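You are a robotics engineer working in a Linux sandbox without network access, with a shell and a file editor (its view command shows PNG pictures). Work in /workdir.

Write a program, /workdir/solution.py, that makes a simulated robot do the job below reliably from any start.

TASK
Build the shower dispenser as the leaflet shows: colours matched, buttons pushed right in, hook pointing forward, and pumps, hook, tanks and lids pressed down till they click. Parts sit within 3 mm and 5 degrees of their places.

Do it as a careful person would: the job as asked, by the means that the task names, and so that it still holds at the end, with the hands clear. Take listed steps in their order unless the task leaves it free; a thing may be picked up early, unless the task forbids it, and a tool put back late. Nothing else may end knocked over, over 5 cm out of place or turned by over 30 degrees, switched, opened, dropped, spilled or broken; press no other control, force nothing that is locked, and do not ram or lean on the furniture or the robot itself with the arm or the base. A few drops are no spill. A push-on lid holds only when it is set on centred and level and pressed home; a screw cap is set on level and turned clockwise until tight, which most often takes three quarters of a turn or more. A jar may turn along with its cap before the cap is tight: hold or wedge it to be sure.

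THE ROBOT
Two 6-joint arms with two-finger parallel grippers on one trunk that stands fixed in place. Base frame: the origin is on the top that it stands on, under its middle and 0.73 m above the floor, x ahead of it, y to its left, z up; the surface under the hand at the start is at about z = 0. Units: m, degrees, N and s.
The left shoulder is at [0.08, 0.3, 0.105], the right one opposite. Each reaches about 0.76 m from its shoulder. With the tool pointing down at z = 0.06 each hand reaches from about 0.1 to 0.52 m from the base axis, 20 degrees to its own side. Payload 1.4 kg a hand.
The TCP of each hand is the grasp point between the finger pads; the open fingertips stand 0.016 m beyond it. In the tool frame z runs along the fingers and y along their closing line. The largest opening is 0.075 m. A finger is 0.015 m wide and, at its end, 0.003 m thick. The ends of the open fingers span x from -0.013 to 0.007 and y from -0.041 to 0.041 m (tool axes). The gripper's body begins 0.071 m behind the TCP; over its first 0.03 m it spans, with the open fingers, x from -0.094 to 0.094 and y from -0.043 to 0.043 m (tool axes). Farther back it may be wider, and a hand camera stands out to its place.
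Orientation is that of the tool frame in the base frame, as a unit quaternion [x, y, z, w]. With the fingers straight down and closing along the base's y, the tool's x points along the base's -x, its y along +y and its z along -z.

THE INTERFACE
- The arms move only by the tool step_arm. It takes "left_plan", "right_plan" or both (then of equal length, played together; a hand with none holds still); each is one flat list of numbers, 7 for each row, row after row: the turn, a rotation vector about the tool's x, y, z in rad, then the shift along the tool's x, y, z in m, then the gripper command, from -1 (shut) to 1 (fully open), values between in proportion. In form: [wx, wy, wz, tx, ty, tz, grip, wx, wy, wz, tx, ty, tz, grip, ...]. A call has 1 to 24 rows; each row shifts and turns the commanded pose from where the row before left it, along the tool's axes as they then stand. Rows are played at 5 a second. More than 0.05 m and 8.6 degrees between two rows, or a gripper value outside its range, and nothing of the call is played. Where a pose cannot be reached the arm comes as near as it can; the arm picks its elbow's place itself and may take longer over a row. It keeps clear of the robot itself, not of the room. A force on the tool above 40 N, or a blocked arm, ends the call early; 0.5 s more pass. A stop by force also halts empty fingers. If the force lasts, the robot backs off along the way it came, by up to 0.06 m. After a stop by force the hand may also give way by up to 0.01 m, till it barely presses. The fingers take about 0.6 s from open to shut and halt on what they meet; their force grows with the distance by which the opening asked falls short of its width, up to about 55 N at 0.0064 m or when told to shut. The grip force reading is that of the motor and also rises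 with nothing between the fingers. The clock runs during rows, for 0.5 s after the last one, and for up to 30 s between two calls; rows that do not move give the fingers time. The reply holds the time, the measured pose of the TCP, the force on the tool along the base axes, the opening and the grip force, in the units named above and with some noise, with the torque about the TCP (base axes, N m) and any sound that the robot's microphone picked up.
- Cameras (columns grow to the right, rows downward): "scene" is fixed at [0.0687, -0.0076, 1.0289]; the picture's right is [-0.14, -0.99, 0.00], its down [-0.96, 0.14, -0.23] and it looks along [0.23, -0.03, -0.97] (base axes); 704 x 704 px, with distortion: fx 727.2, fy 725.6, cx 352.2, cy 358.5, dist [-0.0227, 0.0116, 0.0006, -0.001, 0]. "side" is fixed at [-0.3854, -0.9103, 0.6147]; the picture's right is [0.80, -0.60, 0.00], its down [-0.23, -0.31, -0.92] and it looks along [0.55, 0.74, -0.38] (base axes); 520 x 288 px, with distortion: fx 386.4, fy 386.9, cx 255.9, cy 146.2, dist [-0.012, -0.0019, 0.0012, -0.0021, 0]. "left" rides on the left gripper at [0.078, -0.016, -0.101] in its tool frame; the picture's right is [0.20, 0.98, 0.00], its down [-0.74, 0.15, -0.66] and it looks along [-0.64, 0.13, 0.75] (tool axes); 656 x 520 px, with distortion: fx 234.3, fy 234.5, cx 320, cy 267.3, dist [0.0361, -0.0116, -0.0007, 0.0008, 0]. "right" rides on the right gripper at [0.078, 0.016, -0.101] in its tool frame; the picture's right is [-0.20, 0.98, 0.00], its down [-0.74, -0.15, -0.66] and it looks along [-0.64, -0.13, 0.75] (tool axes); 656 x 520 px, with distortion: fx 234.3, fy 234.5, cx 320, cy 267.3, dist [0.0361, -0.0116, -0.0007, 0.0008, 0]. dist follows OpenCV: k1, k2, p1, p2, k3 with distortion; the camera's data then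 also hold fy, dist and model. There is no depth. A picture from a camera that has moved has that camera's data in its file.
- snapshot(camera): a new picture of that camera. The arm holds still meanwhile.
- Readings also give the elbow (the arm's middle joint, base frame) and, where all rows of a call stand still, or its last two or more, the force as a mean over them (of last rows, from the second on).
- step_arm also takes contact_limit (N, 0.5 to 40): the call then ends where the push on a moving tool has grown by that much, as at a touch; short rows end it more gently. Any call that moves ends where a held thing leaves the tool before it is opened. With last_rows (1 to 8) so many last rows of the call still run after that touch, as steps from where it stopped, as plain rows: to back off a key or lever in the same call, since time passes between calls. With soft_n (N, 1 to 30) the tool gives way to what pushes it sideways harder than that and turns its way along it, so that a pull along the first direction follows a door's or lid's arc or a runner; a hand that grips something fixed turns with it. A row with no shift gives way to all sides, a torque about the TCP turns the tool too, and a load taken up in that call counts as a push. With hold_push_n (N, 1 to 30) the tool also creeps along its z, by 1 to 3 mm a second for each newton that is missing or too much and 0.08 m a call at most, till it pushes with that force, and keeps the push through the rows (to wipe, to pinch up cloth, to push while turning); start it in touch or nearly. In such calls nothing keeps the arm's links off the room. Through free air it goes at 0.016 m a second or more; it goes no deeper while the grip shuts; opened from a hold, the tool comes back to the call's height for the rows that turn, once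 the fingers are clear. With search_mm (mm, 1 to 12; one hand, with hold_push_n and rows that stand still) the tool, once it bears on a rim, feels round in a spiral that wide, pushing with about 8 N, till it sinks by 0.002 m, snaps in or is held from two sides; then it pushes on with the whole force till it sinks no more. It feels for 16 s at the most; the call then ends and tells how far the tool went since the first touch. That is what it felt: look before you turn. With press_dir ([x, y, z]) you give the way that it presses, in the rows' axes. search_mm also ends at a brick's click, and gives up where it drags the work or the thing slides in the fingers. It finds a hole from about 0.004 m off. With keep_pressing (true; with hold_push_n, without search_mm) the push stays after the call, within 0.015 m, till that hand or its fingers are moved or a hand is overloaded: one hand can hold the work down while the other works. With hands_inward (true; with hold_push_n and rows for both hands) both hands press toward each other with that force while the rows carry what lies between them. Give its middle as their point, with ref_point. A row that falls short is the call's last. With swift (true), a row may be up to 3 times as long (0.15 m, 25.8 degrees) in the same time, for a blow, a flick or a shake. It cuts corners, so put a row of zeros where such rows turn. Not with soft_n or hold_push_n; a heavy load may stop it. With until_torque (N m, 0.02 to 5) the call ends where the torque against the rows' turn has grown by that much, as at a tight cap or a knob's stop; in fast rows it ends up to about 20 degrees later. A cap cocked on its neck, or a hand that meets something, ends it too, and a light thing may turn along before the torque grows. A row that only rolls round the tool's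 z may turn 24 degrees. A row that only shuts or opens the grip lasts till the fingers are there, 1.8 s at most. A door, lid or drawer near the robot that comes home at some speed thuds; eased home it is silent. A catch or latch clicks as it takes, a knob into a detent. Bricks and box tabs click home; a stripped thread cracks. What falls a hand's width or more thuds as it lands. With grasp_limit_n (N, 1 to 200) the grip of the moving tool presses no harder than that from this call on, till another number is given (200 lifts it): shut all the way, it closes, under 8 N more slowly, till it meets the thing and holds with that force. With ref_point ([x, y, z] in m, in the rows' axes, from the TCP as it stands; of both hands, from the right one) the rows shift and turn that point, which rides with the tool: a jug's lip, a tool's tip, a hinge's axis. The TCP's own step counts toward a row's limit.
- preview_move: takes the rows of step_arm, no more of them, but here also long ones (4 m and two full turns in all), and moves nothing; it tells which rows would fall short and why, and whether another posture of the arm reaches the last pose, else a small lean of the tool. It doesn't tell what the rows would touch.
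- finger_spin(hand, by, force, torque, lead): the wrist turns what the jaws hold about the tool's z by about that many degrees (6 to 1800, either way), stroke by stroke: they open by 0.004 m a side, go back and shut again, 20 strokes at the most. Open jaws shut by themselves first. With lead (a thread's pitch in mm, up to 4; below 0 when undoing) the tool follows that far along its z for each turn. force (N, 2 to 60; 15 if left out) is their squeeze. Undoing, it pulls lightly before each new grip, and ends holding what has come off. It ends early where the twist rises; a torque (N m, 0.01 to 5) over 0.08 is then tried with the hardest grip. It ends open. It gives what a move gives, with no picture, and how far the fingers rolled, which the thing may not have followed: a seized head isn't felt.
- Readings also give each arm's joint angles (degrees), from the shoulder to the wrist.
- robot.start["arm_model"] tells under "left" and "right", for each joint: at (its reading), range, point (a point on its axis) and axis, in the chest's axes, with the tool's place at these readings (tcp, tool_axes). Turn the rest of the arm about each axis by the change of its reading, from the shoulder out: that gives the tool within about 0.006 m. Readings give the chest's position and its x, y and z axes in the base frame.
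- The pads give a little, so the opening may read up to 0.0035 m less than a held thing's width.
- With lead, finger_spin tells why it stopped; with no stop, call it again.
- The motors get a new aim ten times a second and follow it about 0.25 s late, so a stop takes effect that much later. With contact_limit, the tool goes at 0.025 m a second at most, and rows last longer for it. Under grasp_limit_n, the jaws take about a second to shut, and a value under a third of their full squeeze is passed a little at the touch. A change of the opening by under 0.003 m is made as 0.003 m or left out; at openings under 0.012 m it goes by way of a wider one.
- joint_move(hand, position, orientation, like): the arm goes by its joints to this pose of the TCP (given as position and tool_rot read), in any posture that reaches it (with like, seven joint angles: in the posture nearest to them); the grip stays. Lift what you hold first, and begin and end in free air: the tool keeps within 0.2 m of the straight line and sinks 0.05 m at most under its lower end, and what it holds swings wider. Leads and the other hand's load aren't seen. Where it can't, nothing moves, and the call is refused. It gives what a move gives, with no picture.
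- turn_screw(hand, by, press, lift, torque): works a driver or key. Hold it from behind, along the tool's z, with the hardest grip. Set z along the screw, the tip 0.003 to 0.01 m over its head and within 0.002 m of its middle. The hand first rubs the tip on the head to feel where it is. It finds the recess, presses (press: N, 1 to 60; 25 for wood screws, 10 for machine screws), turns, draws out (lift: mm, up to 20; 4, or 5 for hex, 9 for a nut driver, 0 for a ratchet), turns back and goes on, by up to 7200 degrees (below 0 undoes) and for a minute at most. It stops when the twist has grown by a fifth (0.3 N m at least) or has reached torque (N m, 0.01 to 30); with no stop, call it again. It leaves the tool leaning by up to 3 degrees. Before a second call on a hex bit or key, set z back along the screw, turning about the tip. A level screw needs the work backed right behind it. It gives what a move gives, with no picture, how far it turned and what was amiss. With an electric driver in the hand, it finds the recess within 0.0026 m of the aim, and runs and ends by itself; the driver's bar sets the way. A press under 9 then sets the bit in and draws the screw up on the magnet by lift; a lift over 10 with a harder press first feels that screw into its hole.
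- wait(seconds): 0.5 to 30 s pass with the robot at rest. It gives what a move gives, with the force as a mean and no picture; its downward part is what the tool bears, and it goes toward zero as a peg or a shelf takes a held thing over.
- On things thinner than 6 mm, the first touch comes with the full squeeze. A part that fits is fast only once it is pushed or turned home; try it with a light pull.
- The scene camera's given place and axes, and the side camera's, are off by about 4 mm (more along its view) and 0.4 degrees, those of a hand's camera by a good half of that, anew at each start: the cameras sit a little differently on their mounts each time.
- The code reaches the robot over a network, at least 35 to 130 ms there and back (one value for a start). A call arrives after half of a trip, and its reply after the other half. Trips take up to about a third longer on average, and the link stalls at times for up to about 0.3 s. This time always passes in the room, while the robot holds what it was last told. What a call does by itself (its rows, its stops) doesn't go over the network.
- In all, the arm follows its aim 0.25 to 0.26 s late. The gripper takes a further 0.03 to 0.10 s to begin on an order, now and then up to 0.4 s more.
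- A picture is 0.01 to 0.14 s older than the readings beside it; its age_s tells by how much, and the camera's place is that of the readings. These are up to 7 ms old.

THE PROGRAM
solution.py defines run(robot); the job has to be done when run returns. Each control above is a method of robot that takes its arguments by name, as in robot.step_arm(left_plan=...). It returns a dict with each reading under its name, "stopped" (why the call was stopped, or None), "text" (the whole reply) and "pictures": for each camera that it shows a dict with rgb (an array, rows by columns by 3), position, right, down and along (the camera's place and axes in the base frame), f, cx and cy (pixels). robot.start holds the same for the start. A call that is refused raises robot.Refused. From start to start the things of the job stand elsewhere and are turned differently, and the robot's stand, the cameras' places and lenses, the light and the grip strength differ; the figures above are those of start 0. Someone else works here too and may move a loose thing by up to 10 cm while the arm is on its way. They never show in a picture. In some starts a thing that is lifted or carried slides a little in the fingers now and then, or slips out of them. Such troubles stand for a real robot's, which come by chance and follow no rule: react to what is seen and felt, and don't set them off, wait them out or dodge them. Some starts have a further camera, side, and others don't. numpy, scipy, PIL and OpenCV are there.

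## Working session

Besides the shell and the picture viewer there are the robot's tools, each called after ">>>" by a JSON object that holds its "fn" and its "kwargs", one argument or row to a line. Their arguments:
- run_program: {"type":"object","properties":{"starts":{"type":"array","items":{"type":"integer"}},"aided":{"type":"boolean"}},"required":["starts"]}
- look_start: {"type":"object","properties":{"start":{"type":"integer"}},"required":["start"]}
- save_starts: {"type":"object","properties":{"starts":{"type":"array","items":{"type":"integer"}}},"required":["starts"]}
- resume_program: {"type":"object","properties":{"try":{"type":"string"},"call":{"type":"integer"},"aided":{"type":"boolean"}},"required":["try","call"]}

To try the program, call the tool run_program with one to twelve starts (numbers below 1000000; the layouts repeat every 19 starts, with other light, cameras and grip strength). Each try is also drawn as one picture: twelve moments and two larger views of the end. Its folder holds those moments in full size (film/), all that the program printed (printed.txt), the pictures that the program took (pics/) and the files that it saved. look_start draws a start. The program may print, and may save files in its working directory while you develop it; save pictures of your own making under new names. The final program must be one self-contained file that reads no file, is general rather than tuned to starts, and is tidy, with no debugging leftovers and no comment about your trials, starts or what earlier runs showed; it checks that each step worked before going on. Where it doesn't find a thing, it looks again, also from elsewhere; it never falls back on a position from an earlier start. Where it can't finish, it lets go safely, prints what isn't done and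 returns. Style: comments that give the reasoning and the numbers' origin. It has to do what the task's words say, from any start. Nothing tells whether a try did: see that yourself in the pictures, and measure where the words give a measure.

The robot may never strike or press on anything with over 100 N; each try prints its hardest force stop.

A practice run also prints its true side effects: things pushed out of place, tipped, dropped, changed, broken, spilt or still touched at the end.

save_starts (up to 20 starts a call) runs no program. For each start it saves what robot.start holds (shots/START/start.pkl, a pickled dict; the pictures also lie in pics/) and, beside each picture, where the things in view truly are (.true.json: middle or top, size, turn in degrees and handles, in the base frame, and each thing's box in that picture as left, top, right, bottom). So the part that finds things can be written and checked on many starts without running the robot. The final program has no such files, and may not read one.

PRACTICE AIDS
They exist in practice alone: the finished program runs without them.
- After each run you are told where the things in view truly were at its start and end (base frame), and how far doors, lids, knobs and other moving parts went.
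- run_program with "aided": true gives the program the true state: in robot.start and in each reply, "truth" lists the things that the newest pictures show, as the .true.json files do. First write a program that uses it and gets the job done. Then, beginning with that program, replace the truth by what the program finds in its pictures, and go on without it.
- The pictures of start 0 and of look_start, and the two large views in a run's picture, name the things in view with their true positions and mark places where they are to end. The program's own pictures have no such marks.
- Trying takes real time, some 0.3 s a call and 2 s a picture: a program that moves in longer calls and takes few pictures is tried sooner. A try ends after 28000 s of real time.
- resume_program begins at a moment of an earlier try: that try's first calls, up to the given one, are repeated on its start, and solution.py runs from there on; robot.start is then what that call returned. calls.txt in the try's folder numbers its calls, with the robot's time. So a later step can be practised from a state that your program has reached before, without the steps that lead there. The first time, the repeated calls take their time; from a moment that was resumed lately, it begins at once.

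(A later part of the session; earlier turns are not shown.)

```bash
cd /workdir; cat src/i_job.py
```

```text
# --------------------------------------------------------------------------
# The job.
# --------------------------------------------------------------------------

SURE = 0.5  # the body scores 0.6 to 0.9 where it is truly found
WORKSPACE = ([-140, -120, 0], [150, 130, 100])  # nothing is laid aside before or behind the body
ALOFT = [box([100, -900, 0], [900, 900, 125])]  # kept clear while tall parts may stand anywhere


class Job:
    def __init__(self, robot):
        self.robot, self.bench, self.rng = robot, Bench(), np.random.default_rng(0)
        self.arms = [Arm(robot, hand) for hand in SIDE]
        for arm, other in zip(self.arms, self.arms[::-1]):
            arm.neighbour = other.outline(other.parked)
        self.scene = given_pose(robot.start["pictures"]["scene"])
        self.searches = self.setbacks = 0

    # ----- Getting about

    def boxes(self, arm, *without):
        return self.bench.obstacles(*without) + [one for other in self.arms if other is not arm
                                                 for one in other.outline(other.q)]

    def move(self, arm, goal, extra=()):
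        boxes, load = self.boxes(arm) + list(extra), arm.load()
        for _ in range(3):
            way = route(arm.wanted, goal, lambda q: arm.gaps(q, arm.opening, boxes, load), self.rng)
            if way is not None:
                return arm.travel(way[1:])
        raise Trouble(f"the {arm.hand} arm finds no free way")

    def clear_start(self):
        """The fingers may start round the top of a standing tank: first straight up."""
        for arm in self.arms:
            lifts = arm.solve(shift(np.arange(0, 0.05, 0.005)[:, None] * Z) @ arm.tool())
            arm.follow(lifts[limit_gap(lifts) >= min(limit_gap(arm.q), DEG) - 1e-6])
            arm.travel([READY, arm.parked])

    def viewpoints(self, arm, target, count, extra=()):
        """Postures, unlike each other, that show a point to the hand's camera from 15 to 28 cm."""
        draws = self.rng.normal(size=(8000, 7))
        along = unit(draws[:, :3] * [0.6, 0.6, 0.2] + [0.4, 0, -1])
        right = unit(np.cross(along, draws[:, 3:6]))
        eye = target - along * self.rng.uniform(0.15, 0.28, (len(draws), 1))
        # The fingers fill the picture's lower half, so the point is put above the middle.
        cameras = rigid(np.stack([right, np.cross(along, right), along], -1), eye) @ about(X, -0.3 + 0.08 * draws[:, 6])
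        q = arm.solve(cameras @ inverse(arm.mount))
        in_sight = box_gaps(np.linspace(eye, target, 20, axis=1), 0, self.bench.fixtures()).min(-1) > 0
        q = q[in_sight & (limit_gap(q) > 8 * DEG)]
        q = q[arm.gaps(q, FULL_GAP, self.boxes(arm) + list(extra)).min(-1) > 0.03]
        if not len(q):
            return []
        chosen = [q[length(q - np.median(q, 0)).argmin()]]
        while len(chosen) < count:
            chosen.append(q[length((q[:, None] - chosen) * LEVER).min(1).argmax()])
        return chosen

    # ----- Looking

    def picture(self, camera):
        return self.robot.snapshot(camera=camera)["pictures"][camera]

    @staticmethod
    def hold_view(arm, view, tool):
        """Put a hand's view at a pose of its tool, with the fingers and their load in the way."""
        view.pose, view.solids = tool @ arm.mount, placed(finger_shape(arm.gap), tool)
        if arm.part is not None:
            view.solids += placed(arm.part.shape, tool @ inverse(arm.grasp), 3 * MM)

    def register(self, arm, view):
        """Correct what is known of an arm's errors by the bench in its camera's view."""
        sigma, best = arm.uncertainty(), None
        near = np.clip(1.5 * sigma, spread(0.5, 2), spread(1.5, 6))  # how far one fit reaches
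        lost = (sigma > near).any()
        for attempt in range(40 if lost else 6):
            errors = self.rng.multivariate_normal(np.zeros(15), arm.doubt) * min(attempt / 4, 1)
            tool = arm.tool() @ twist(arm.slopes() @ errors + near * self.rng.normal(size=6) * (attempt > 0))
            self.hold_view(arm, view, tool)
            found = self.bench.locate(view, near, tool)
            if found.count > (40 if lost else 12) and (best is None or found.merit > best[0].merit):
                best = found, self.bench.body @ inverse(found.pose) @ tool
            if best is not None and best[0].score > SURE + 0.15:
                break
        # Seen from low down, the body's shaded front scores 0.4. That will do where little is in doubt.
        good = best is not None and best[0].score > (SURE if lost or best[0].count < 60 else 0.37)
        if good:
            self.hold_view(arm, view, best[1])
            found = self.bench.locate(view, spread(0.5, 2), best[1])
            arm.learn(self.bench.body @ inverse(found.pose) @ best[1], found.weight)
        self.hold_view(arm, view, arm.tool())
        return good

    def look(self, arm, doubtful=False):
        view = View(self.picture(arm.hand), arm.mount)
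        self.register(arm, view)
        if arm.part is not None:
            self.find_in_hand(arm, view, doubtful)
        return view

    def find_in_hand(self, arm, view, doubtful):
        """Between flat pads a part can only slide, and turn about the closing line."""
        tool, solids, chrome = arm.tool(), self.bench.solids(), arm.part.shape.chrome
        view.solids = placed(finger_shape(arm.gap), tool)
        # Glare may wash a face's colour out, and chrome shows only faint steps in brightness.
        view.blind = np.maximum(view.blind, 0.8 if chrome else 0.6)
        guess, pads = tool @ inverse(arm.grasp), tool @ shift(PAD * Z)

        def near(pose, degrees, millimetres):
            sigma = spread([0.6, degrees, 0.6], [millimetres, 0.4, millimetres])
            return fit([view], arm.part.shape, pose, sigma, pads, solids)

        def lead(one):
            """The farther a part would have slipped, the better it must fit there."""
            far, turn = apart(inverse(guess) @ pads, inverse(one.pose) @ pads)
            need = (0.08 if chrome else 0.04) + (far / MM + turn / DEG) * (0.001 if doubtful else 0.005)
            return min(one.score - best.score, (one.merit - best.merit) / best.count) - need

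        best = near(guess, 1.3, 1.2)
        # It may have been taken askew, or have slipped; but the few edges of a hidden part fit anything.
        in_sight = best.count > 0.6 * len(view.edges(arm.part.shape, guess)[0])
        if in_sight:
            angles = np.arange(-45, 46, 5) if doubtful or best.score < SURE + 0.05 else np.arange(-12, 13, 3)
            slides = spread(0, [4, 0, 4]) * self.rng.normal(size=(len(angles), 6))
            slipped = pads @ about(Y, angles * DEG) @ twist(slides) @ inverse(pads)
            rough = sorted((near(one @ guess, 4, 5) for one in slipped), key=lead)
            found = max((near(one.pose, 3, 2.5) for one in rough[-4:]), key=lead)
            if found.score > SURE and lead(found) > 0:
                best = found
        self.debug = best
        if best.score > 0.37:  # where it truly is, a held part scores 0.4 or more
            arm.grasp, arm.unseen = inverse(best.pose) @ tool, 0
        else:
            arm.unseen += in_sight
        self.hold_view(arm, view, tool)

    def calibrate(self, arm):
        """Find the camera's place by the fingers, then the arm's errors by the body."""
        # Until then the hand may be 3 cm off, so it stays above the tallest part.
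        mount, fingers, good = arm.mount, [], 0
        for q in self.viewpoints(arm, self.bench.body[:3, 3] + (DECK + 1) * MM * Z, 8, ALOFT):
            self.move(arm, q, ALOFT)
            picture = self.picture(arm.hand)
            fingers.append(View(picture, mount))
            found = fit(fingers, finger_shape(arm.gap), np.eye(4), spread(0.25, [1.7, 1.7, 3]), mount)
            arm.mount = inverse(found.pose) @ mount
            good += self.register(arm, View(picture, mount))
            if good == 4:
                return self.move(arm, arm.parked, ALOFT)
        raise Trouble(f"the {arm.hand} camera does not find the dispenser body")

    def scene_view(self):
        return View(self.picture("scene"), self.scene)

    def find_bench(self):
        view = self.scene_view()
        if not self.bench.find_body(view):
            raise Trouble("the dispenser body is not to be seen")
        # The body, standing level on the table, fixes the frame that all else is measured in.
        found = self.bench.locate(view, spread(0.5, [5, 5, 8]), view.pose)
        self.scene = view.pose = self.bench.body @ inverse(found.pose) @ view.pose
        self.bench.find_surroundings(view)

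    def park(self, but=None):
        for arm in self.arms:
            if arm is not but and not arm.is_parked():
                self.move(arm, arm.parked)

    def survey(self):
        self.park()
        view = self.scene_view()
        self.bench.review(view, False)
        return view

    def look_at(self, spot, number=1, extra=()):
        """The view from one of a spot's viewpoints, with the nearer hand that has any."""
        for arm in sorted(self.arms, key=lambda arm: length(arm.stand - spot)):
            self.park(but=arm)
            for q in self.viewpoints(arm, spot, number, extra)[-1:]:
                self.move(arm, q, extra)
                if arm.opening < FULL_GAP:
                    arm.set_fingers(FULL_GAP)
                yield self.look(arm)
                return

    def search(self, wanted):
        """Seek parts with the hands' cameras, each time from other sides."""
        bench, scene = self.bench, self.survey()
        self.searches += 1
        for part in wanted:  # one that has been handled may have dropped into its seat
            for seat in bench.seats(part) if part.attempts and part.pose is None else []:
                face = seat[:3, 3] - 1.1 * seat[:3, :3] @ part.kind.nose
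                there = [(seat @ pose, half) for pose, half in part.kind.boxes]
                for view in self.look_at(face, self.searches, ALOFT + there):
                    found = bench.in_seat(view, part, seat)
                    if found.score - bench.mistrust(part, seat) > 0.35 and found.count > 12:
                        part.seat, part.pose = seat, found.pose
        # The board is gone over in ten fields, first those that the scene camera sees least of.
        fields = carry(bench.body, np.mgrid[-80:66:145, -300:301:150, 25:26].reshape(3, -1).T * MM)
        around = np.mgrid[-70:71:14, -70:71:14, 0:1].reshape(3, -1).T * MM
        for field in sorted(fields, key=lambda field: scene.sees(field + around, bench.solids()).mean()):
            if any(part.pose is None for part in wanted):
                for view in self.look_at(field, self.searches, ALOFT):
                    bench.review(view, True)

    def lose(self, part, why):
        if part.pose is not None:
            self.bench.ghosts.append((part.kind.name, part.pose[:3, 3]))
        part.pose = part.seat = None
        raise Trouble(f"the {part.name} {why}")

    # ----- Taking and putting

    def hover(self, arm, station, tool, load=NO_LOAD):
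        """A pose over another in which the arm has room to come and go."""
        poses = shift((station.clear(tool) + np.arange(0, 0.1, 0.01)[:, None]) * station.out) @ tool
        q = arm.solve(poses)
        within = np.minimum.accumulate(limit_gap(q)) > 2 * DEG
        within[0] = True
        room = arm.gaps(q[within], arm.opening, station.boxes, load).min(-1)
        return poses[np.minimum(room, 20 * MM).argmax()]

    @staticmethod
    @contextlib.contextmanager
    def way_out(arm, *poses):
        """At close quarters, trouble first takes the hand back by these poses."""
        try:
            yield
        except Trouble:
            with contextlib.suppress(Trouble):
                arm.ease()
                if arm.part is None and arm.opening == 0 and arm.gap > 3 * MM:
                    arm.set_fingers(arm.gap + OPENING)
            for pose in poses:
                with contextlib.suppress(Trouble):
                    arm.glide(pose, 5 * MM)
            raise

    def fetch(self, plan):
        """Bring a hand over the part, look again, and plan again until the hand is in place."""
        part, arm = plan.part, None
        for _ in range(5):
            cost, chosen, tool, number, here = plan.pick(near=arm)
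            if not np.isfinite(cost):
                raise Trouble(f"there is no way to take the {part.name}")
            width, off = part.kind.widths[number], inverse(chosen.tool()) @ tool
            if chosen is arm and across(off[:3, 3], arm.tool()[2, :3]) < 15 * MM \
                    and length(untwist(off)[:3]) < 15 * DEG:
                break
            arm = chosen
            self.park(but=arm)
            arm.opening = here.opening(arm, tool, width)
            self.move(arm, arm.solve(self.hover(arm, here, tool)))
            if part in self.bench.review(self.look(arm), True):
                self.lose(part, "is not where it was")
        else:
            raise Trouble(f"the {part.name} looks different each time")

        arm.opening = here.opening(arm, tool, width)
        with self.way_out(arm, shift(here.clear(tool) * Z) @ tool):
            arm.settle(shift((here.clear(tool) - 15 * MM) * Z) @ tool, 15 * MM * Z, Z, PAD * Z, 1.3 * MM)
            arm.glide(tool, 6 * MM)
            miss = untwist(inverse(tool) @ arm.tool())
            arm.set_fingers(0)
            if not -5 * MM < arm.gap - width < 3 * MM:
                raise Trouble(f"the fingers did not close on the {part.name}")
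            if part.kind is BUTTON and width > 30 * MM:  # the pads give by 0.7 mm
                felt = (36 if arm.gap < 36.3 * MM else 38) * MM
                part.pose = part.pose @ turns(4)[int(abs(felt - width) > MM)]
                part.bias, width = 1, felt
            # The pads centre and square the part, so only the rest of the miss stays.
            arm.grasp = inverse(part.pose) @ tool @ twist(miss * [0, 1, 0, 1, 0, 1])
            arm.part, arm.width, arm.taken_at, part.held, part.pose = part, width, tool, True, None
            arm.unseen = arm.landings = 0
            arm.glide(self.hover(arm, here, tool, arm.load()))
        self.look(arm, doubtful=self.bench.may_lean(part, here.pose))
        return arm

    def deliver(self, plan, arm):
        """Take the held part to its next station, planned anew if it has shifted on the way."""
        for _ in range(3):
            station = plan.place(arm)
            pose, grasp = station.pose, arm.grasp
            if station.seat is None:
                self.move(arm, arm.solve(self.hover(arm, station, pose @ grasp, arm.load())))
            else:
                self.move(arm, arm.solve(shift(station.lead[-1]) @ pose @ grasp))
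            self.look(arm)
            far, turn = apart(grasp, arm.grasp)
            if far < 3 * MM and turn < 5 * DEG:
                break
        (self.set_down if station.seat is None else self.insert)(arm, station)
        return station

    def let_go(self, arm, station):
        part, tool = arm.part, arm.tool()
        part.pose, part.held, arm.part = tool @ inverse(arm.grasp), False, None
        arm.set_fingers(arm.width + OPENING)
        arm.opening = station.opening(arm, tool, arm.width)
        arm.glide(self.hover(arm, station, tool), 6 * MM)

    def set_down(self, arm, station):
        part, tool = arm.part, station.pose @ arm.grasp
        # If it lands too soon in two places, it lies otherwise in the fingers than it seems.
        arm.landings += 1
        lower = arm.glide if arm.landings < 3 else arm.nose_in
        with self.way_out(arm, shift(station.clear(tool) * Z) @ tool):
            lower(shift(8 * MM * Z) @ tool, 8 * MM)
            lower(shift(-2 * MM * Z) @ tool, 3 * MM)
            self.let_go(arm, station)
        part.pose = station.pose

    def insert(self, arm, station):
        """Peck at the seat until the part sinks in: line it up, go in lightly, else lift it off."""
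        part, kind, out, pose = arm.part, arm.part.kind, station.out, station.pose
        clearance = station.depth + 3 * MM
        back = station.lead[0] - out * clearance
        back *= min(1, 14 * MM / length(back))
        side = np.cross(out, station.seat[:3, 1])
        clicks, grasp = arm.clicks, arm.grasp
        with self.way_out(arm, *(shift(np.vstack([out * clearance, station.lead])) @ pose @ grasp)):
            for lead in station.lead[-2::-1]:
                arm.glide(shift(lead) @ pose @ grasp)
            for peck in range(9):
                # Should the camera mislead, later pecks go round its aim, 137 degrees apart.
                nudge = spin(out * peck * 137 * DEG)[:3, :3] @ side * 0.4 * kind.slack * max(peck - 1, 0) ** 0.5
                goal = shift(nudge) @ pose
                for _ in range(3):
                    gate = shift(out * clearance) @ goal @ arm.grasp
                    nose = carry(inverse(arm.grasp), kind.nose[None])[0]
                    arm.settle(gate, back, out, nose, 0.4 * kind.slack)
                    self.check_hold(arm, grasp)
                    aside = arm.aside(shift(out * clearance) @ goal @ arm.grasp, out, nose)
                    if aside < 0.6 * kind.slack:
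                        break
                if aside > 2 * kind.slack:
                    raise Trouble(f"the {part.name} cannot be lined up")
                if self.sink(arm, station, goal @ arm.grasp, nose):
                    part.seat, part.presses = station.seat, 0
                    self.let_go(arm, station)
                    if arm.clicks > clicks and kind is not BUTTON:
                        part.arrive()
                    return
                arm.glide(shift(out * clearance) @ goal @ arm.grasp, 4 * MM)
            raise Trouble(f"the {part.name} does not go into its seat")

    def sink(self, arm, station, goal, nose):
        """Go in with a few newtons. Tells whether the part is deep enough to stay."""
        def short():
            end = carry(arm.tool() @ inverse(arm.grasp), kind.nose[None]) - carry(station.pose, kind.nose[None])
            return end[0] @ station.out

        kind = arm.part.kind
        arm.nose_in(goal, 2.5 * MM)
        for force in (4, 7, 10) if kind is LID else (4, 7):  # a lid is a tight fit from the start
            # A button that has caught at the mouth would wedge there and lift the light body.
            if short() > 2 * MM and (kind is not BUTTON or short() < station.depth - 6 * MM):
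                arm.bear(goal, -station.out, nose, force * slanted(-station.out))
        arm.ease()
        self.check_hold(arm, arm.grasp)
        beside = arm.aside(station.pose @ arm.grasp, station.out, carry(inverse(arm.grasp), kind.nose[None])[0])
        return station.depth - short() > kind.stays and beside < kind.slack + 2.5 * MM

    def check_hold(self, arm, grasp):
        """Look. The room at a seat was reckoned for a grasp, and does not allow for another."""
        self.look(arm)
        far, turn = apart(grasp, arm.grasp)
        if far > 6 * MM or turn > 9 * DEG or arm.unseen > 1:
            raise Trouble(f"the {arm.part.name} has shifted in the fingers")

    # ----- Pressing home

    def measure(self, part, view):
        """By how much a part stands proud of its seat."""
        found = self.bench.in_seat(view, part, part.seat)
        self.debug = found
        if found.score > 0.3:
            part.pose = found.pose
        elif found.count > 12 and part.kind is not HOOK:  # that one is too faint to be sure of
            self.lose(part, "is not in its seat")
        return (part.seat[:3, 3] - part.pose[:3, 3]) @ part.seat[:3, :3] @ part.kind.way

    def best_push(self, part):
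        """An arm that is out already is worth something."""
        return min((Push(arm, part.kind, part.seat, self.bench.obstacles(part)) for arm in self.arms),
                   key=lambda push: push.cost + 0.5 * push.arm.is_parked())

    def press(self, part):
        """Look how a part sits, and push it in harder step by step until it clicks."""
        push = self.best_push(part)
        if not np.isfinite(push.cost):
            raise Trouble(f"there is no room to press the {part.name}")
        arm, slides = push.arm, part.kind is BUTTON
        self.park(but=arm)
        arm.opening = push.gap + 5 * MM * (push.gap > 0)
        self.move(arm, arm.solve(push.before(push.rise)))
        proud = max(self.measure(part, self.look(arm)), 0)
        # A button has no catch: it is home if it is seen there after a push. The camera
        # errs by about 1 mm, so the more pushes there were, the more is put down to that.
        if part.presses >= (1 if slides else 3) and proud < min(1 + part.presses / 2, 2.8) * MM:
            if not slides:
                print(f"The {part.name} is down, but no click was heard.")
            return part.arrive()
        part.presses += 1
        # The robot stops at a reading of 40 N, to which some 46 N are commanded.
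        forces = LIGHT * np.linspace(0.6, min(part.presses, 3), 2) if slides else (10, 18, 25, 31, 37, 43, 49)
        clicks = arm.clicks
        try:
            with self.way_out(arm, push.before(push.rise)):
                arm.settle(push.before(push.rise - 18 * MM if push.width else proud + 5 * MM),
                           -15 * MM * push.way, push.way, push.point, 1.2 * MM)
                if push.width:
                    arm.glide(push.before(proud), 5 * MM)
                    arm.set_fingers(0)
                    if arm.gap < push.width - 6 * MM:
                        self.lose(part, "is not felt in its seat")
                arm.nose_in(push.tool, 3 * MM)
                for force in forces:
                    if arm.clicks == clicks or part.jolted:  # then the click may be of the part beneath
                        beyond = arm.bear(push.tool, push.way, push.point, force * slanted(push.way))
                        if beyond > (6 + force / 4) * MM:  # the arm flexes by 0.12 mm for each newton
                            self.lose(part, "is not felt in its seat")
                arm.ease()
                if push.width:
                    arm.set_fingers(push.gap)
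                arm.glide(push.before(push.rise), 6 * MM)
        finally:
            if arm.clicks > clicks and part.seat is not None and not slides:
                part.arrive()

    def inspect(self):
        """The later work may have jolted a button, as nothing holds them in."""
        for view in self.look_at(carry(self.bench.body, np.array([[-60, BAY["pink"], 50]]) * MM)[0]):
            for part in self.bench.of(BUTTON):
                part.home, part.presses = False, 0
                if self.measure(part, view) < 1.8 * MM:
                    part.arrive()

    # ----- The order of work

    def unblock(self, plan, cost):
        """The plan itself, or one to lay aside a neighbour first, if that comes cheaper."""
        part, choices = plan.part, [(min(cost, 99) + plan.part.attempts, plan)]
        places = np.array([part.pose] + self.bench.seats(part))[:, :3, 3] * [1, 1, 0]
        keep_free = [box([-100, -100, 0], [100, 100, 100], shift(place)) for place in places]
        keep_free.append(box(*WORKSPACE, self.bench.body))
        for other in self.bench.others(part):
            distance = length(places - other.pose[:3, 3] * [1, 1, 0]).min()
            if other.seat is None and distance < 0.15:
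                eased = min(Plan(self.bench, self.arms, part, ignore=other).pick()[0], 50 + 100 * distance)
                if eased + REGRASP < cost:
                    aside = Plan(self.bench, self.arms, other, keep_free)
                    choices.append((eased + REGRASP + aside.pick()[0], aside))
        return min(choices, key=lambda choice: choice[0])[1]

    def advance(self, waiting):
        """Bring one of the parts of the present step nearer to being home."""
        for part in waiting:
            if part.seat is not None:
                part.attempts += 1
                return self.press(part)
        self.survey()
        plans = [Plan(self.bench, self.arms, part) for part in waiting if part.pose is not None]
        if not plans:
            self.search(waiting)
            if all(part.pose is None for part in waiting):
                raise Trouble(f"the {waiting[0].name} is not to be found")
            return
        # Between two others, the middle tank would have little room and be hard to see: it goes first.
        cost, plan = min(((plan.pick()[0], plan) for plan in plans),
                         key=lambda one: one[0] + one[1].part.attempts - 4 * (one[1].part.name == "pink tank"))
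        plan.part.attempts += 1
        if not np.isfinite(cost) and plan.part.attempts % 2:  # it may lie otherwise than it seems from afar
            for view in self.look_at(plan.part.pose[:3, 3], plan.part.attempts // 2 + 1, ALOFT):
                if plan.part in self.bench.review(view, True):
                    self.lose(plan.part, "is not where it seemed to be")
            return
        if cost + plan.part.attempts > 4 * REGRASP + 1:
            plan = self.unblock(plan, cost)
        self.convey(plan)

    def convey(self, plan):
        for _ in range(4):
            if self.deliver(plan, self.fetch(plan)) in plan.goals:
                break
            plan = Plan(self.bench, self.arms, plan.part, plan.keep_free)

    def make_way(self, part):
        """Lay a part aside if the tanks, once they stand, would bar the hands from it."""
        if part.pose is not None and part.seat is None:
            tanks = box([-20, -78, DECK], [35, 104, 170], self.bench.body)
            now, later = (Station(part.kind, part.pose, self.bench.obstacles(part) + more).costs(self.arms).min()
                          for more in ([], [tanks]))
            if later > now + 2 * REGRASP:
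                self.convey(Plan(self.bench, self.arms, part, [box(*WORKSPACE, self.bench.body)]))

    def recover(self):
        """Empty the hands: what has slipped out is looked for anew, what is held is laid down."""
        for arm in self.arms:
            part = arm.part
            if part is not None and arm.gap < arm.width - 6 * MM:
                arm.part, part.held = None, False
            elif part is not None:
                self.bench.review(self.look(arm), True)
                self.deliver(Plan(self.bench, self.arms, part, keep_free=[]), arm)

    def heed_pops(self):
        """A pop does not tell which catch has let go, so all that can be got at are pressed again."""
        for arm in self.arms:
            for part in self.bench.uppermost() if arm.pops else ():
                part.home, part.jolted, part.presses = False, True, 0 if part.kind is BUTTON else 2
            arm.pops = 0

    def attempt(self, step, *arguments):
        """Tells whether a step went well. After many setbacks the job is given up."""
        try:
            self.recover()
            step(*arguments)
            return True
        except Exception as trouble:  # also a refused call, or sums that fail on an odd picture
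            self.report(trouble)
            self.setbacks += 1
            if self.setbacks > 20:
                raise Trouble("there were too many setbacks") from trouble
            return False

    def persist(self, step, *arguments):
        while not self.attempt(step, *arguments):
            pass

    def undone(self, steps=STEPS):
        self.heed_pops()
        return [part for kind in steps for part in self.bench.of(kind) if not part.home]

    def build(self, steps):
        """Work on the earliest of these steps that is not done."""
        while undone := self.undone(steps):
            waiting = [part for part in undone if part.kind is undone[0].kind]
            if min(part.attempts for part in waiting) > 15:
                raise Trouble(f"the {waiting[0].name} does not go home")
            self.attempt(self.advance, waiting)

    def begin(self):
        self.clear_start()
        self.persist(self.find_bench)
        for arm in self.arms:
            self.persist(self.calibrate, arm)
        self.attempt(self.search, self.bench.parts)  # what is not known cannot be steered clear of

    def work(self):
        self.begin()
        self.build(STEPS[:STEPS.index(TANK)])
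        for part in 2 * self.bench.parts:  # twice, in case of a setback
            self.attempt(self.make_way, part)
        self.build(STEPS)
        self.attempt(self.inspect)
        self.build(STEPS)

    def finish(self):
        """Lay down what is still held, take the hands clear, and tell how the work stands."""
        for step in (self.recover, self.recover, self.park, self.park) if self.bench.body is not None else ():
            with contextlib.suppress(Trouble, self.robot.Refused):
                step()
        undone = ", ".join(part.name for part in self.undone())
        print(f"Not done: {undone}." if undone else "The dispenser is built.")

    def report(self, trouble):
        print(f"Setback: {trouble}.")


def run(robot):
    job = Job(robot)
    try:
        job.work()
    except Trouble as trouble:
        print(f"Stopped, as {trouble}.")
    finally:
        job.finish()
```

```bash
cd /workdir; cat src/f_bench.py src/g_arm.py
```

```text
# --------------------------------------------------------------------------
# The bench: where everything is, as far as the pictures have shown it.
# --------------------------------------------------------------------------

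BODY, LEAFLET = body_shape(), leaflet_shape()
LEAFLET_LEAN = about(Y, 30 * DEG)
BOARD = ([-136, -347, 0], [144, 373, BOARD_TOP])
# The scene camera's pole, which leans back from its foot, and the arms' feet and columns.
POLE = [box([-50, -50, 0], [50, 50, 45]), box([-40, -40, 0], [40, 40, 110]),
        box([-30, -30, 0], [30, 30, 700], shift(0.08 * Z) @ about(Y, -25 * DEG))]
STANDS = [box([x0, 300 * side - wide, 0], [x1, 300 * side + wide, z]) for side in (1, -1)
          for x0, x1, wide, z in ((18, 102, 112, 52), (22, 98, 38, 100))]
LEVEL = spread([0.3, 0.3, 4], [3, 3, 0.3])  # how unsure a part is that lies flat,
TIPPED = spread([7, 7, 4], [3, 3, 4])       # and one that may lean on something
FOUND = 0.42                                # true fits score 0.5 to 0.9, false ones under 0.35
FAINT = 0.28                                # enough, in glare or blur, where a part is expected


def box_corners(pose, half):
    return carry(pose, block(-half, half))


class Bench:
    def __init__(self):
        self.body, self.leaflet, self.clutter = None, None, []
        self.ghosts = []  # kinds and places that a close look has shown to be empty
        self.parts = [Part(PUMP) for _ in COLOURS] + [Part(HOOK)] + [
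            Part(kind, colour) for kind in (BUTTON, TANK, LID) for colour in COLOURS]

    # ----- What is where

    def of(self, kind):
        return [part for part in self.parts if part.kind is kind]

    def others(self, *without):
        return [part for part in self.parts if part.pose is not None and part not in without]

    def ground(self):
        return [box([-500, -900, -50], [900, 900, 0]), box(*BOARD, self.body)]

    def fixtures(self):
        body = [([FRONT, -111, 0], [40.5, 111, DECK]), ([36.5, -85, 0], [40.5, 107, PLATE_TOP]),
                ([-52, 88, 0], [53, 122, 20]), ([-52, -122, 0], [53, -88, 20])]  # the last two: its jig
        if self.leaflet is None:  # then all that is behind the board is kept clear
            leaflet = box([0, -400, 0], [150, 400, 304], self.body @ shift(0.16 * X) @ LEAFLET_LEAN)
        else:
            leaflet = box([-5, -210, 0], [150, 210, 304], self.leaflet)
        return [box(*corners, self.body) for corners in body] + [leaflet] + POLE + STANDS + self.clutter

    def obstacles(self, *without):
        """Every box, the table and the board first."""
        return self.ground() + self.fixtures() + [one for part in self.others(*without)
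                                                  for one in part.boxes()]

    def solids(self, *without):
        """What may hide a part."""
        return placed(BODY, self.body) + [one for part in self.others(*without)
                                          for one in placed(part.shape, part.pose)]

    def height(self, points):
        """Of the ground under these points."""
        local = carry(inverse(self.body), np.atleast_2d(points))[:, :2] / MM
        return ((local > BOARD[0][:2]) & (local < BOARD[1][:2])).all(1) * BOARD_TOP * MM

    def seats(self, part):
        """The free places where this part belongs."""
        columns = [BAY[part.colour]] if part.colour else BAY.values() if part.kind is PUMP else [0]
        seats = [self.body @ shift(part.kind.seat + y * MM * Y) for y in columns]
        taken = [other.seat for other in self.parts if other.seat is not None and other is not part]
        return [seat for seat in seats if not any(np.allclose(seat, one) for one in taken)]

    def uppermost(self):
        """The parts in seats that no other one sits on."""
        seated = [part for part in self.parts if part.seat is not None]
        steps = [[other.seat[:3, 3] - part.seat[:3, 3] for other in seated] for part in seated]
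        return [part for part, row in zip(seated, steps) if not any(z > MM > np.hypot(x, y) for x, y, z in row)]

    # ----- Finding things

    def find_body(self, view):
        """Its pink stripe is tried on every pink patch of about that size."""
        stripe, fits = np.array([-29.5, BAY["pink"], DECK]) * MM, []
        for points, area in view.blobs("pink", stripe[2], np.ones(view.size[::-1], np.uint8)):
            if 200 < area / MM ** 2 < 1200:
                poses = shift(points.mean(0)) @ turns(120) @ shift(-stripe)
                fits += [fit([view], BODY, pose, spread([0.1, 0.1, 2], [4, 4, 3]))
                         for pose in sweep(view, BODY, poses, (6 * MM, 6 * MM))[:1]]
        best = max(fits, key=lambda one: one.score, default=None)
        if best is not None and best.score > FOUND:
            heading = np.arctan2(best.pose[1, 0], best.pose[0, 0])
            self.body = shift(best.pose[:3, 3] * [1, 1, 0]) @ about(Z, heading)
        return self.body is not None

    def locate(self, view, sigma, frame):
        """Correct a view's pose by the body and the parts that are home in it."""
        home = [part for part in self.parts if part.home]
        shape = BODY.joined((part.shape, inverse(self.body) @ part.pose) for part in home)
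        rest = [one for part in self.others(*home) for one in placed(part.shape, part.pose)]
        return fit([view], shape, self.body, sigma, frame, rest)

    def find_surroundings(self, view):
        """The leaflet, somewhere behind the board, and the cloth beside it."""
        poses = self.body @ shift(0.18 * X) @ about(Z, np.arange(-24, 25, 2) * DEG) @ LEAFLET_LEAN
        fits = [fit([view], LEAFLET, pose, spread([0.1, 0.5, 1.5], [5, 5, 0.3]), solids=self.solids())
                for pose in sweep(view, LEAFLET, poses, (0.06, 0.18), self.solids())[:2]]
        best = max(fits, key=lambda one: one.score, default=None)
        if best is not None and best.score > 0.3:
            self.leaflet = best.pose
        for points, area in view.blobs("yellow", 0.025, self.work_area(view)):
            if area > 0.06 ** 2:
                middle, size, angle = cv2.minAreaRect(points[:, :2].astype(np.float32))
                # Its ragged, soft fringe may be brushed; the heap is up to 7 cm high.
                self.clutter.append((shift([*middle, 0.03]) @ about(Z, angle * DEG),
                                     np.r_[np.multiply(size, 0.4), 0.03]))

    def work_area(self, view):
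        middle = self.body[1, 3]
        return view.outline(block([0.03, middle - 0.62, 0], [0.68, middle + 0.62, 0.001]))

    def unexplained(self, view):
        """The pixels of the work area that no known thing covers."""
        known = [box_corners(*one) for one in self.fixtures()[:2] + STANDS]
        known += [part.corners() for part in self.others()]
        if self.leaflet is not None:
            known.append(carry(self.leaflet, LEAFLET.corners))
        covered = np.max([view.outline(corners) for corners in known], 0)
        return self.work_area(view) & (1 - cv2.dilate(covered, np.ones((3, 3), np.uint8)))

    def lay(self, view, part, pose):
        """Move a pose along the line of sight until the part just touches the ground."""
        ray = pose[:3, 3] - view.pose[:3, 3]
        points = carry(pose, np.vstack([part.shape.points, part.shape.corners]))
        return shift(ray * (self.height(points) - points[:, 2]).max() / min(ray[2], -0.03)) @ pose

    def level(self, view, part, guess):
        """The pose nearest to a guess in which a part lies flat, along the line of sight."""
        kind = part.kind
        ups = np.array([rest[2, :3] @ twin[:3, :3].T for rest, *_ in kind.rests for twin in kind.twins])
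        up = guess[:3, :3] @ ups[(ups @ guess[2, :3]).argmax()]
        righting = spin(unit(np.cross(up, Z)) * np.arccos(min(up[2], 1)))
        flat = shift(guess[:3, 3]) @ righting @ rigid(guess[:3, :3])
        ray, lowest = flat[:3, 3] - view.pose[:3, 3], carry(flat, part.shape.corners)[:, 2].min()
        # It lies on the ground under its middle, unless it would then reach well into the board.
        for ground in (self.height(flat[:3, 3])[0], BOARD_TOP * MM):
            pose = shift(ray * (ground - lowest) / min(ray[2], -0.03)) @ flat
            if self.height(carry(pose, 0.75 * part.shape.corners)).max() <= ground:
                break
        return pose

    def over_edge(self, part, pose):
        """The way off the board, if a part lies across its edge or within 6 mm outside it."""
        beyond = (carry(inverse(self.body) @ pose, part.shape.corners)[:, None, :2] / MM
                  - np.array(BOARD)[:, :2]) * [[-1], [1]]
        if beyond.max() > 0 and beyond.max((1, 2)).min() < 6:
            return self.body[:3, :3] @ [-X, -Y, X, Y][beyond.max(0).argmax()]

    def may_lean(self, part, pose):
        balls = part.kind.balls
        touching = box_gaps(carry(pose, balls[:, :3]), balls[:, 3], self.obstacles(part)[2:]).min() < 0
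        return touching or self.over_edge(part, pose) is not None

    def refit(self, view, part, guess):
        """Fit a loose part near a guess: lying flat, unless leaning explains it better."""
        solids, level = self.solids(part), self.level(view, part, guess)
        flat = fit([view], part.shape, level, LEVEL, solids=solids)
        if part.kind in (PUMP, HOOK, TANK):  # most of their edges fit just as well the wrong way round
            support = [view.support(part.shape, flat.pose @ flip, solids) for flip in FLIPS]
            if max(support) > support[0] + 4:
                flip = FLIPS[np.argmax(support)]
                guess, level = guess @ flip, flat.pose @ flip
                flat = fit([view], part.shape, level, LEVEL, solids=solids)
        if not self.may_lean(part, flat.pose):
            return flat
        starts, outward = [guess], self.over_edge(part, flat.pose)
        if outward is not None:
            tilts = about(np.cross(Z, outward), np.array([10, 20, 30]) * DEG)
            starts += [self.lay(view, part, shift(flat.pose[:3, 3]) @ tilt @ rigid(flat.pose[:3, :3]))
                       for tilt in tilts]
        rough = (fit([view], part.shape, start, TIPPED, solids=solids) for start in starts)
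        tipped = max((fit([view], part.shape, self.lay(view, part, one.pose), spread(2, [1.5, 1.5, 0.7]), solids=solids)
                      for one in rough), key=lambda one: one.merit)
        # A part across the board's edge is as likely to lean as not, and one that leant will still do so.
        lead = -0.03 if apart(level, guess)[1] > 6 * DEG else 0.12 if outward is None else 0.03
        return tipped if tipped.score > flat.score + lead else flat

    def mistrust(self, part, pose):
        """What is taken off a fit's score where such a part has been sought in vain."""
        return 0.15 * sum(name == part.kind.name and length(place - pose[:3, 3]) < 0.02
                          for name, place in self.ghosts)

    def in_seat(self, view, part, seat):
        """The best fit of a part anywhere along its way into a seat."""
        kind, out = part.kind, -seat[:3, :3] @ part.kind.way
        if kind is HOOK:  # chrome on the white deck has no look of its own
            view.blind = np.ones_like(view.blind)
        sigma, solids = spread(1.5, 0.6 + 3 * abs(kind.way)), self.solids(part)
        return max((fit([view], part.shape, shift(out * proud) @ seat, sigma, solids=solids)
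                    for proud in np.arange(0, kind.travel, 5 * MM)), key=lambda one: one.merit)

    def candidates(self, view, part, allowed):
        """Fits of a part to the unexplained patches of its colour, likeliest first."""
        kind, solids, fits = part.kind, self.solids(part), []
        look = part.colour or ("black" if kind is PUMP else "grey")
        face = np.prod(np.sort(2 * kind.half)[1:])
        # Pale wood is nearly grey, so patches of the hook must be grey beyond doubt.
        for points, area in view.blobs(look, BOARD_TOP * MM + kind.half.min(), allowed,
                                       0.75 if kind is HOOK else 0.5):
            if not 0.08 < area / face < 6:
                continue
            span = np.minimum(np.ptp(points[:, :2], axis=0) / 3 + kind.half.max() / 2, 0.055)
            under = self.height(points.mean(0))[0]
            for rest, period, unusual in kind.rests:
                poses = kind.lying(rest, period, 10)
                spot = view.at_height(view.project(points.mean(0)), under + poses[0, 2, 3])[0]
                for pose in sweep(view, part.shape, shift([*spot[:2], under]) @ poses, span, solids)[:2]:
                    found = fit([view], part.shape, pose, LEVEL, solids=solids)
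                    found.score -= np.interp(unusual, (0, 0.1, 6), (0, 0.05, 0.1)) + self.mistrust(part, found.pose)
                    fits.append(found)
        return sorted(fits, key=lambda one: -one.merit)

    def find_parts(self, view):
        """Look for the parts that have no place. Large ones go first and hide their pixels."""
        tried = {}
        for part in sorted(self.parts, key=lambda part: -part.kind.half.prod()):
            if part.pose is not None or part.held:
                continue
            allowed = self.unexplained(view)
            if part.name not in tried:
                tried[part.name] = self.candidates(view, part, allowed)
            fits = [one for one in tried[part.name] if one.count > 12
                    and sample(allowed, view.project(one.pose[None, None, :3, 3])).all()]
            fits = [self.refit(view, part, one.pose) for one in fits[:3] if one.merit >= 0.7 * fits[0].merit]
            best = max(fits, key=lambda one: one.merit, default=None)
            if best is not None and best.score - self.mistrust(part, best.pose) > FOUND and best.merit > 8:
                part.pose = best.pose
            part.debug = [round(one.score, 2) for one in fits]

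    def review(self, view, close):
        """Check the loose parts in plain sight. Returns those that are nowhere in this view."""
        doubtful = []
        for part in [part for part in self.others() if part.seat is None]:
            sight = view.sees(carry(part.pose, part.shape.points), self.solids(part)).mean()
            if sight < 0.6 or close and length(part.pose[:3, 3] - view.pose[:3, 3]) > 0.28:
                continue
            found = self.refit(view, part, part.pose)
            if close and part.kind is BUTTON:  # only from close by can its 38 mm be told from its 36 mm
                turned = self.refit(view, part, part.pose @ turns(4)[1])
                if turned.score > found.score + part.bias:
                    found = turned
                part.bias = max(part.bias, 0.08)
            part.debug = found.score
            if found.score > FAINT and (close or apart(found.pose, part.pose)[0] > 5 * MM):
                part.pose = found.pose
            # While a tank is missing, what passes for its button may be its label.
            suspect = part.kind is BUTTON and any(tank.colour == part.colour and tank.pose is None
                                                  and not tank.held for tank in self.of(TANK))
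            if found.score < FOUND or suspect:
                doubtful.append((part, part.pose, found.score))
                part.pose = None
        self.find_parts(view)
        doubtful = [(part, pose, score) for part, pose, score in doubtful if part.pose is None]
        for part, pose, _ in doubtful:
            if box_gaps(pose[None, :3, 3], 0, self.obstacles()[2:]).min() > 0:  # not inside something else
                part.pose = pose
        return [part for part, _, score in doubtful if score <= FAINT or part.pose is None]


# --------------------------------------------------------------------------
# Driving an arm whose joints have friction and whose readings are off.
# --------------------------------------------------------------------------

READY = np.array([0, -10, 75, 75, 0, 0]) * DEG
PLAY = np.array([0.25, 0.6, 0.5, 0.6, 0.55, 0.38]) * DEG  # friction stops a joint so far short
BACKLASH = np.array([0.17, 0, 0, 0, 0, 0]) * DEG          # the base trails its motor by this
# What the readings may be off by: each joint, the base's place, and each joint
# once more for the part that changes with the posture.
ERRORS = np.r_[np.array([2, 2, 2, 3, 3, 4]) * DEG, np.array([9, 9, 3]) * MM, np.full(6, 0.25 * DEG)]
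SQUEEZE = 60  # N; in a lighter grip the parts swivel at a touch
UPPER_ARM_BOXES = [box([-46, -46, -30], [46, 46, 0]), box([-34, -28, 0], [34, 28, 264])]


class Trouble(Exception):
    """A step went wrong: the job looks again and plans anew."""


class Arm:
    """Joint angles q are those of the readings; poses are true ones, in the bench's frame."""

    def __init__(self, robot, hand):
        self.robot, self.hand = robot, hand
        self.stand = np.array([0.06, 0.3 * SIDE[hand], 0.105])
        self.parked = READY + [100 * DEG * SIDE[hand], 0, 0, 0, 0, 0]
        self.clicks = self.pops = 0      # of catches, heard as they took and as they let go
        self.shunned = np.zeros((0, 6))  # postures that it failed to reach
        self.take(robot.start)
        self.mount = inverse(forward(self.stand, self.q)) @ given_pose(robot.start["pictures"][hand])
        self.errors, self.doubt, self.seen_at = np.zeros(15), np.diag(ERRORS ** 2), self.q
        self.aim, self.wanted = self.q.copy(), self.q.copy()  # as commanded, and as meant
        self.way, self.play, self.sag = np.zeros(6), PLAY.copy(), np.zeros(6)
        self.opening, self.neighbour = FULL_GAP, []  # the latter: boxes round the other arm, parked
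        # What it holds, how wide that is, the tool's pose in that part's frame, and where it took it.
        self.part = self.width = self.grasp = self.taken_at = None
        self.unseen = self.landings = 0  # looks in a row that missed that part; tries to set it down

    # ----- Where it is

    def take(self, reply):
        def read(name):
            return reply[f"{self.hand}_{name}"]
        turn = Rotation.from_quat(read("tool_rot")).as_matrix()
        self.q = solve(self.stand, rigid(turn, read("position")))
        self.gap, self.force = read("finger_gap"), np.array(read("wrist_force"))
        heard = reply["text"].partition("heard:")[2]
        self.clicks += "snap" in heard or "click" in heard
        self.pops += "pop" in heard

    @property
    def base(self):
        return self.stand + self.errors[6:9]

    @property
    def offset(self):
        return self.errors[:6] + self.errors[9:]

    def tool(self):
        return forward(self.base, self.q + self.offset - BACKLASH * self.way)

    def solve(self, poses):
        return solve(self.base, poses) - self.offset

    def is_parked(self):
        return abs(self.wanted - self.parked).max() < DEG

    def load(self):
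        """The balls of what it holds, in the tool frame."""
        if self.part is None:
            return NO_LOAD
        balls = self.part.kind.balls
        return np.c_[carry(inverse(self.grasp), balls[:, :3]), balls[:, 3]]

    def gaps(self, q, gap, boxes, load=NO_LOAD):
        """Between the arm, with a load, and each box; last, its own upper arm."""
        load = np.vstack([load, [*self.mount[:3, 3], CAMERA_RADIUS]])
        points, radii = arm_balls(self.base, q + self.offset, gap, load)
        front = len(HAND_BALLS) + len(load)
        upper = links(self.base, q + self.offset)[0]
        own = box_gaps(carry(inverse(upper), points[..., :front, :]), radii[:front], UPPER_ARM_BOXES)
        return np.concatenate([box_gaps(points, radii, boxes), own.min(-1, keepdims=True)], -1)

    def outline(self, q):
        """Boxes round this arm, for the other one to keep clear of."""
        upper, fore, _, tool = links(self.base, q + self.offset)
        return [box([-50, -50, -40], [50, 50, 310], upper), box([-50, -50, 0], [50, 50, 330], fore),
                box([-100, -60, -210], [100, 60, 20], tool)]

    # ----- Learning its errors (a Kalman filter)

    def slopes(self):
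        """The tool's twist for a change of each error."""
        joints = jacobian(self.q + self.offset)
        return np.hstack([joints, np.vstack([np.zeros((3, 3)), self.tool()[:3, :3].T]), joints])

    def uncertainty(self):
        """Of the tool's pose. What was learnt of another posture fades within some 25 degrees."""
        keep = np.r_[np.ones(9), np.full(6, np.exp(-length(self.q - self.seen_at) / (25 * DEG)))]
        self.errors, self.seen_at = self.errors * keep, self.q
        self.doubt = self.doubt * np.outer(keep, keep) + np.diag((1 - keep ** 2) * ERRORS ** 2)
        return np.sqrt(np.diag(self.slopes() @ self.doubt @ self.slopes().T))

    def learn(self, tool, weight):
        """Take in where a picture puts the tool."""
        # Edge samples err alike, so the fit is half as sure as it reckons.
        noise = 4 * np.linalg.inv(weight + np.diag(spread(20, 100) ** -2.0)) + np.diag(spread(0.03, 0.1) ** 2)
        before = self.errors
        for _ in range(3):
            slopes = self.slopes()
            gain = self.doubt @ slopes.T @ np.linalg.inv(slopes @ self.doubt @ slopes.T + noise)
            miss = untwist(inverse(self.tool()) @ tool) + slopes @ (self.errors - before)
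            self.errors = before + gain @ miss
        self.doubt = self.doubt - gain @ slopes @ self.doubt

    # ----- Moving

    def send(self, aims, **options):
        """Play commanded joint angles as rows."""
        chain = [self.aim]
        for aim in aims:  # rows may be 0.05 m and 8.6 degrees long
            far, turn = apart(forward(self.stand, chain[-1]), forward(self.stand, aim))
            chain += list(np.linspace(chain[-1], aim, int(max(far / 0.046, turn / (8 * DEG))) + 2)[1:])
        poses = forward(self.stand, chain)
        rows = np.c_[untwist(inverse(poses[:-1]) @ poses[1:]),
                     np.full(len(chain) - 1, 2 * self.opening / FULL_GAP - 1)]
        for first in range(0, len(rows), 24):
            plan = {f"{self.hand}_plan": rows[first:first + 24].ravel().tolist()}
            reply = self.robot.step_arm(**plan, **options)
            self.take(reply)
            self.aim = chain[min(first + 24, len(rows))]
            if reply["stopped"] or "out of reach" in reply["text"]:
                self.give_up(f"was stopped ({reply['stopped'] or 'out of reach'})")

    def give_up(self, why):
        """Aim where the arm stands. Rows are relative, so only joint_move can make sure of that."""
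        self.shunned = np.vstack([self.shunned, self.wanted])
        self.aim, self.wanted, self.sag = self.q.copy(), self.q.copy(), np.zeros(6)
        pose = forward(self.stand, self.q)
        with contextlib.suppress(self.robot.Refused):
            self.take(self.robot.joint_move(hand=self.hand, position=pose[:3, 3].tolist(),
                                            orientation=Rotation.from_matrix(pose[:3, :3]).as_quat().tolist()))
        raise Trouble(f"the {self.hand} arm {why}")

    def follow(self, path):
        """Lead each joint by its play, the way it is going, so that it keeps to the path."""
        aims = []
        for q in list(path) + [path[-1]]:
            self.way = np.clip(self.way + (q - self.wanted) / (0.15 * DEG), -1, 1)
            self.wanted = q
            aims.append(q + self.sag + self.way * (self.play + BACKLASH))
        self.send(aims)

    def shortfall(self):
        """Of each joint after a move through free air, from which its play is learnt."""
        miss = self.wanted + BACKLASH * self.way - self.q
        far, turn = apart(*forward(self.stand, [self.q, self.q + miss + self.sag]))
        if far > 18 * MM or turn > 4 * DEG:
            self.give_up("is held up")
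        self.play = np.clip(self.play + 0.12 * miss * self.way, PLAY / 2, PLAY * 2.5)
        return miss

    def travel(self, waypoints):
        """Straight in the joints, halting at each corner, as the arm lags by a row or more."""
        path, self.sag = [], np.zeros(6)
        for a, b in zip([self.wanted, *waypoints], waypoints):
            poses = forward(self.stand, np.linspace(a, b, 11))
            far, turn = apart(poses[:-1], poses[1:])
            count = int(10 * max(far.max() / 0.03, turn.max() / (6.5 * DEG))) + 3
            share = np.linspace(0, 1, count + 1)[1:, None]
            path += list(a + (b - a) * (share + share ** 2 * (3 - 2 * share)) / 2) + [b]
        self.follow(path)
        self.shortfall()

    def aimed(self):
        return forward(self.base, self.wanted + self.offset)

    def line(self, start, goal, step):
        """Joint angles along a straight move of the tool."""
        six = untwist(inverse(start) @ goal)
        count = int(max(length(six[3:]) / step, length(six[:3]) / (3 * DEG))) + 1
        path = self.solve(start @ twist(np.linspace(0, 1, count + 1)[:, None] * six))
        if limit_gap(path).min() < -1.5 * DEG:
            raise Trouble(f"the {self.hand} arm cannot reach along a straight move")
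        return path

    def nose_in(self, goal, step):
        """Go straight toward a pose, as far as things let the tool."""
        self.follow(self.line(self.aimed(), goal, step)[1:])

    def glide(self, goal, step=8 * MM):
        """Go straight to a pose through free air, where friction leaves the tool 1 cm short at most."""
        self.nose_in(goal, step)
        if apart(self.tool(), goal)[0] > 15 * MM:
            self.give_up("is held up")

    def aside(self, goal, axis, point):
        """By how much a point of the tool is beside its place, seen along an axis."""
        return across((carry(self.tool(), point[None]) - carry(goal, point[None]))[0], axis)

    def settle(self, goal, back, axis, point, within):
        """Come to a pose from `back` of it, again and again until a point is well in line.

        A joint at rest sticks and then jumps, so small corrections fail. A run-up that
        takes every joint the same way each time ends within some 0.7 mm, and can be aimed.
        """
        for tries in range(8):
            path = self.line(shift(back) @ goal, goal, 5 * MM)
            last = path[-1] - path[-2]
            way = np.where(abs(last) > 0.1 * DEG, np.sign(last), np.where(self.way < 0, -1, 1))
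            lazy = abs(path[-1] - path[0]) < 0.7 * DEG
            start = np.where(lazy, path[-1] - 0.7 * DEG * way, path[0])
            lead_in = self.line(self.aimed(), shift(back) @ goal, 8 * MM)
            self.follow([*lead_in[1:-1], start, start, *np.where(lazy, path[-1], path)])
            self.sag += self.shortfall() / (1.5 + tries / 2)
            if self.aside(goal, axis, point) < within * (1 + tries / 8):
                break

    def bear(self, goal, way, point, force):
        """Push with a point of the tool, from as far as it has got on its line to a goal.

        A command set deeper would bend the soft wrist and push sideways. Leading each
        joint by its share of the load keeps the tool straight and the force true.
        Returns how far beyond the goal the tool has got.
        """
        def beyond():
            return (self.tool()[:3, 3] - goal[:3, 3]) @ way

        self.wanted = self.line(self.aimed(), shift(way * (beyond() + MM)) @ goal, 1)[-1]
        lead = leads(self.wanted + self.offset, point, force)
        aim = self.wanted + self.sag + lead * min(1, MOST_LEAD / abs(lead).max())
        self.send([*np.linspace(self.aim, aim, 4)[1:], aim, aim])
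        return beyond()

    def ease(self):
        """Take the push off where the tool stands."""
        self.wanted, self.sag = self.q.copy(), np.zeros(6)
        self.send(np.linspace(self.aim, self.wanted, 4)[1:])

    def set_fingers(self, gap):
        """With a limit, even one above their full force, the fingers shut gently."""
        self.opening = np.clip(gap, 0, FULL_GAP)
        self.send([self.aim] * (5 if gap else 8), grasp_limit_n=SQUEEZE)
```

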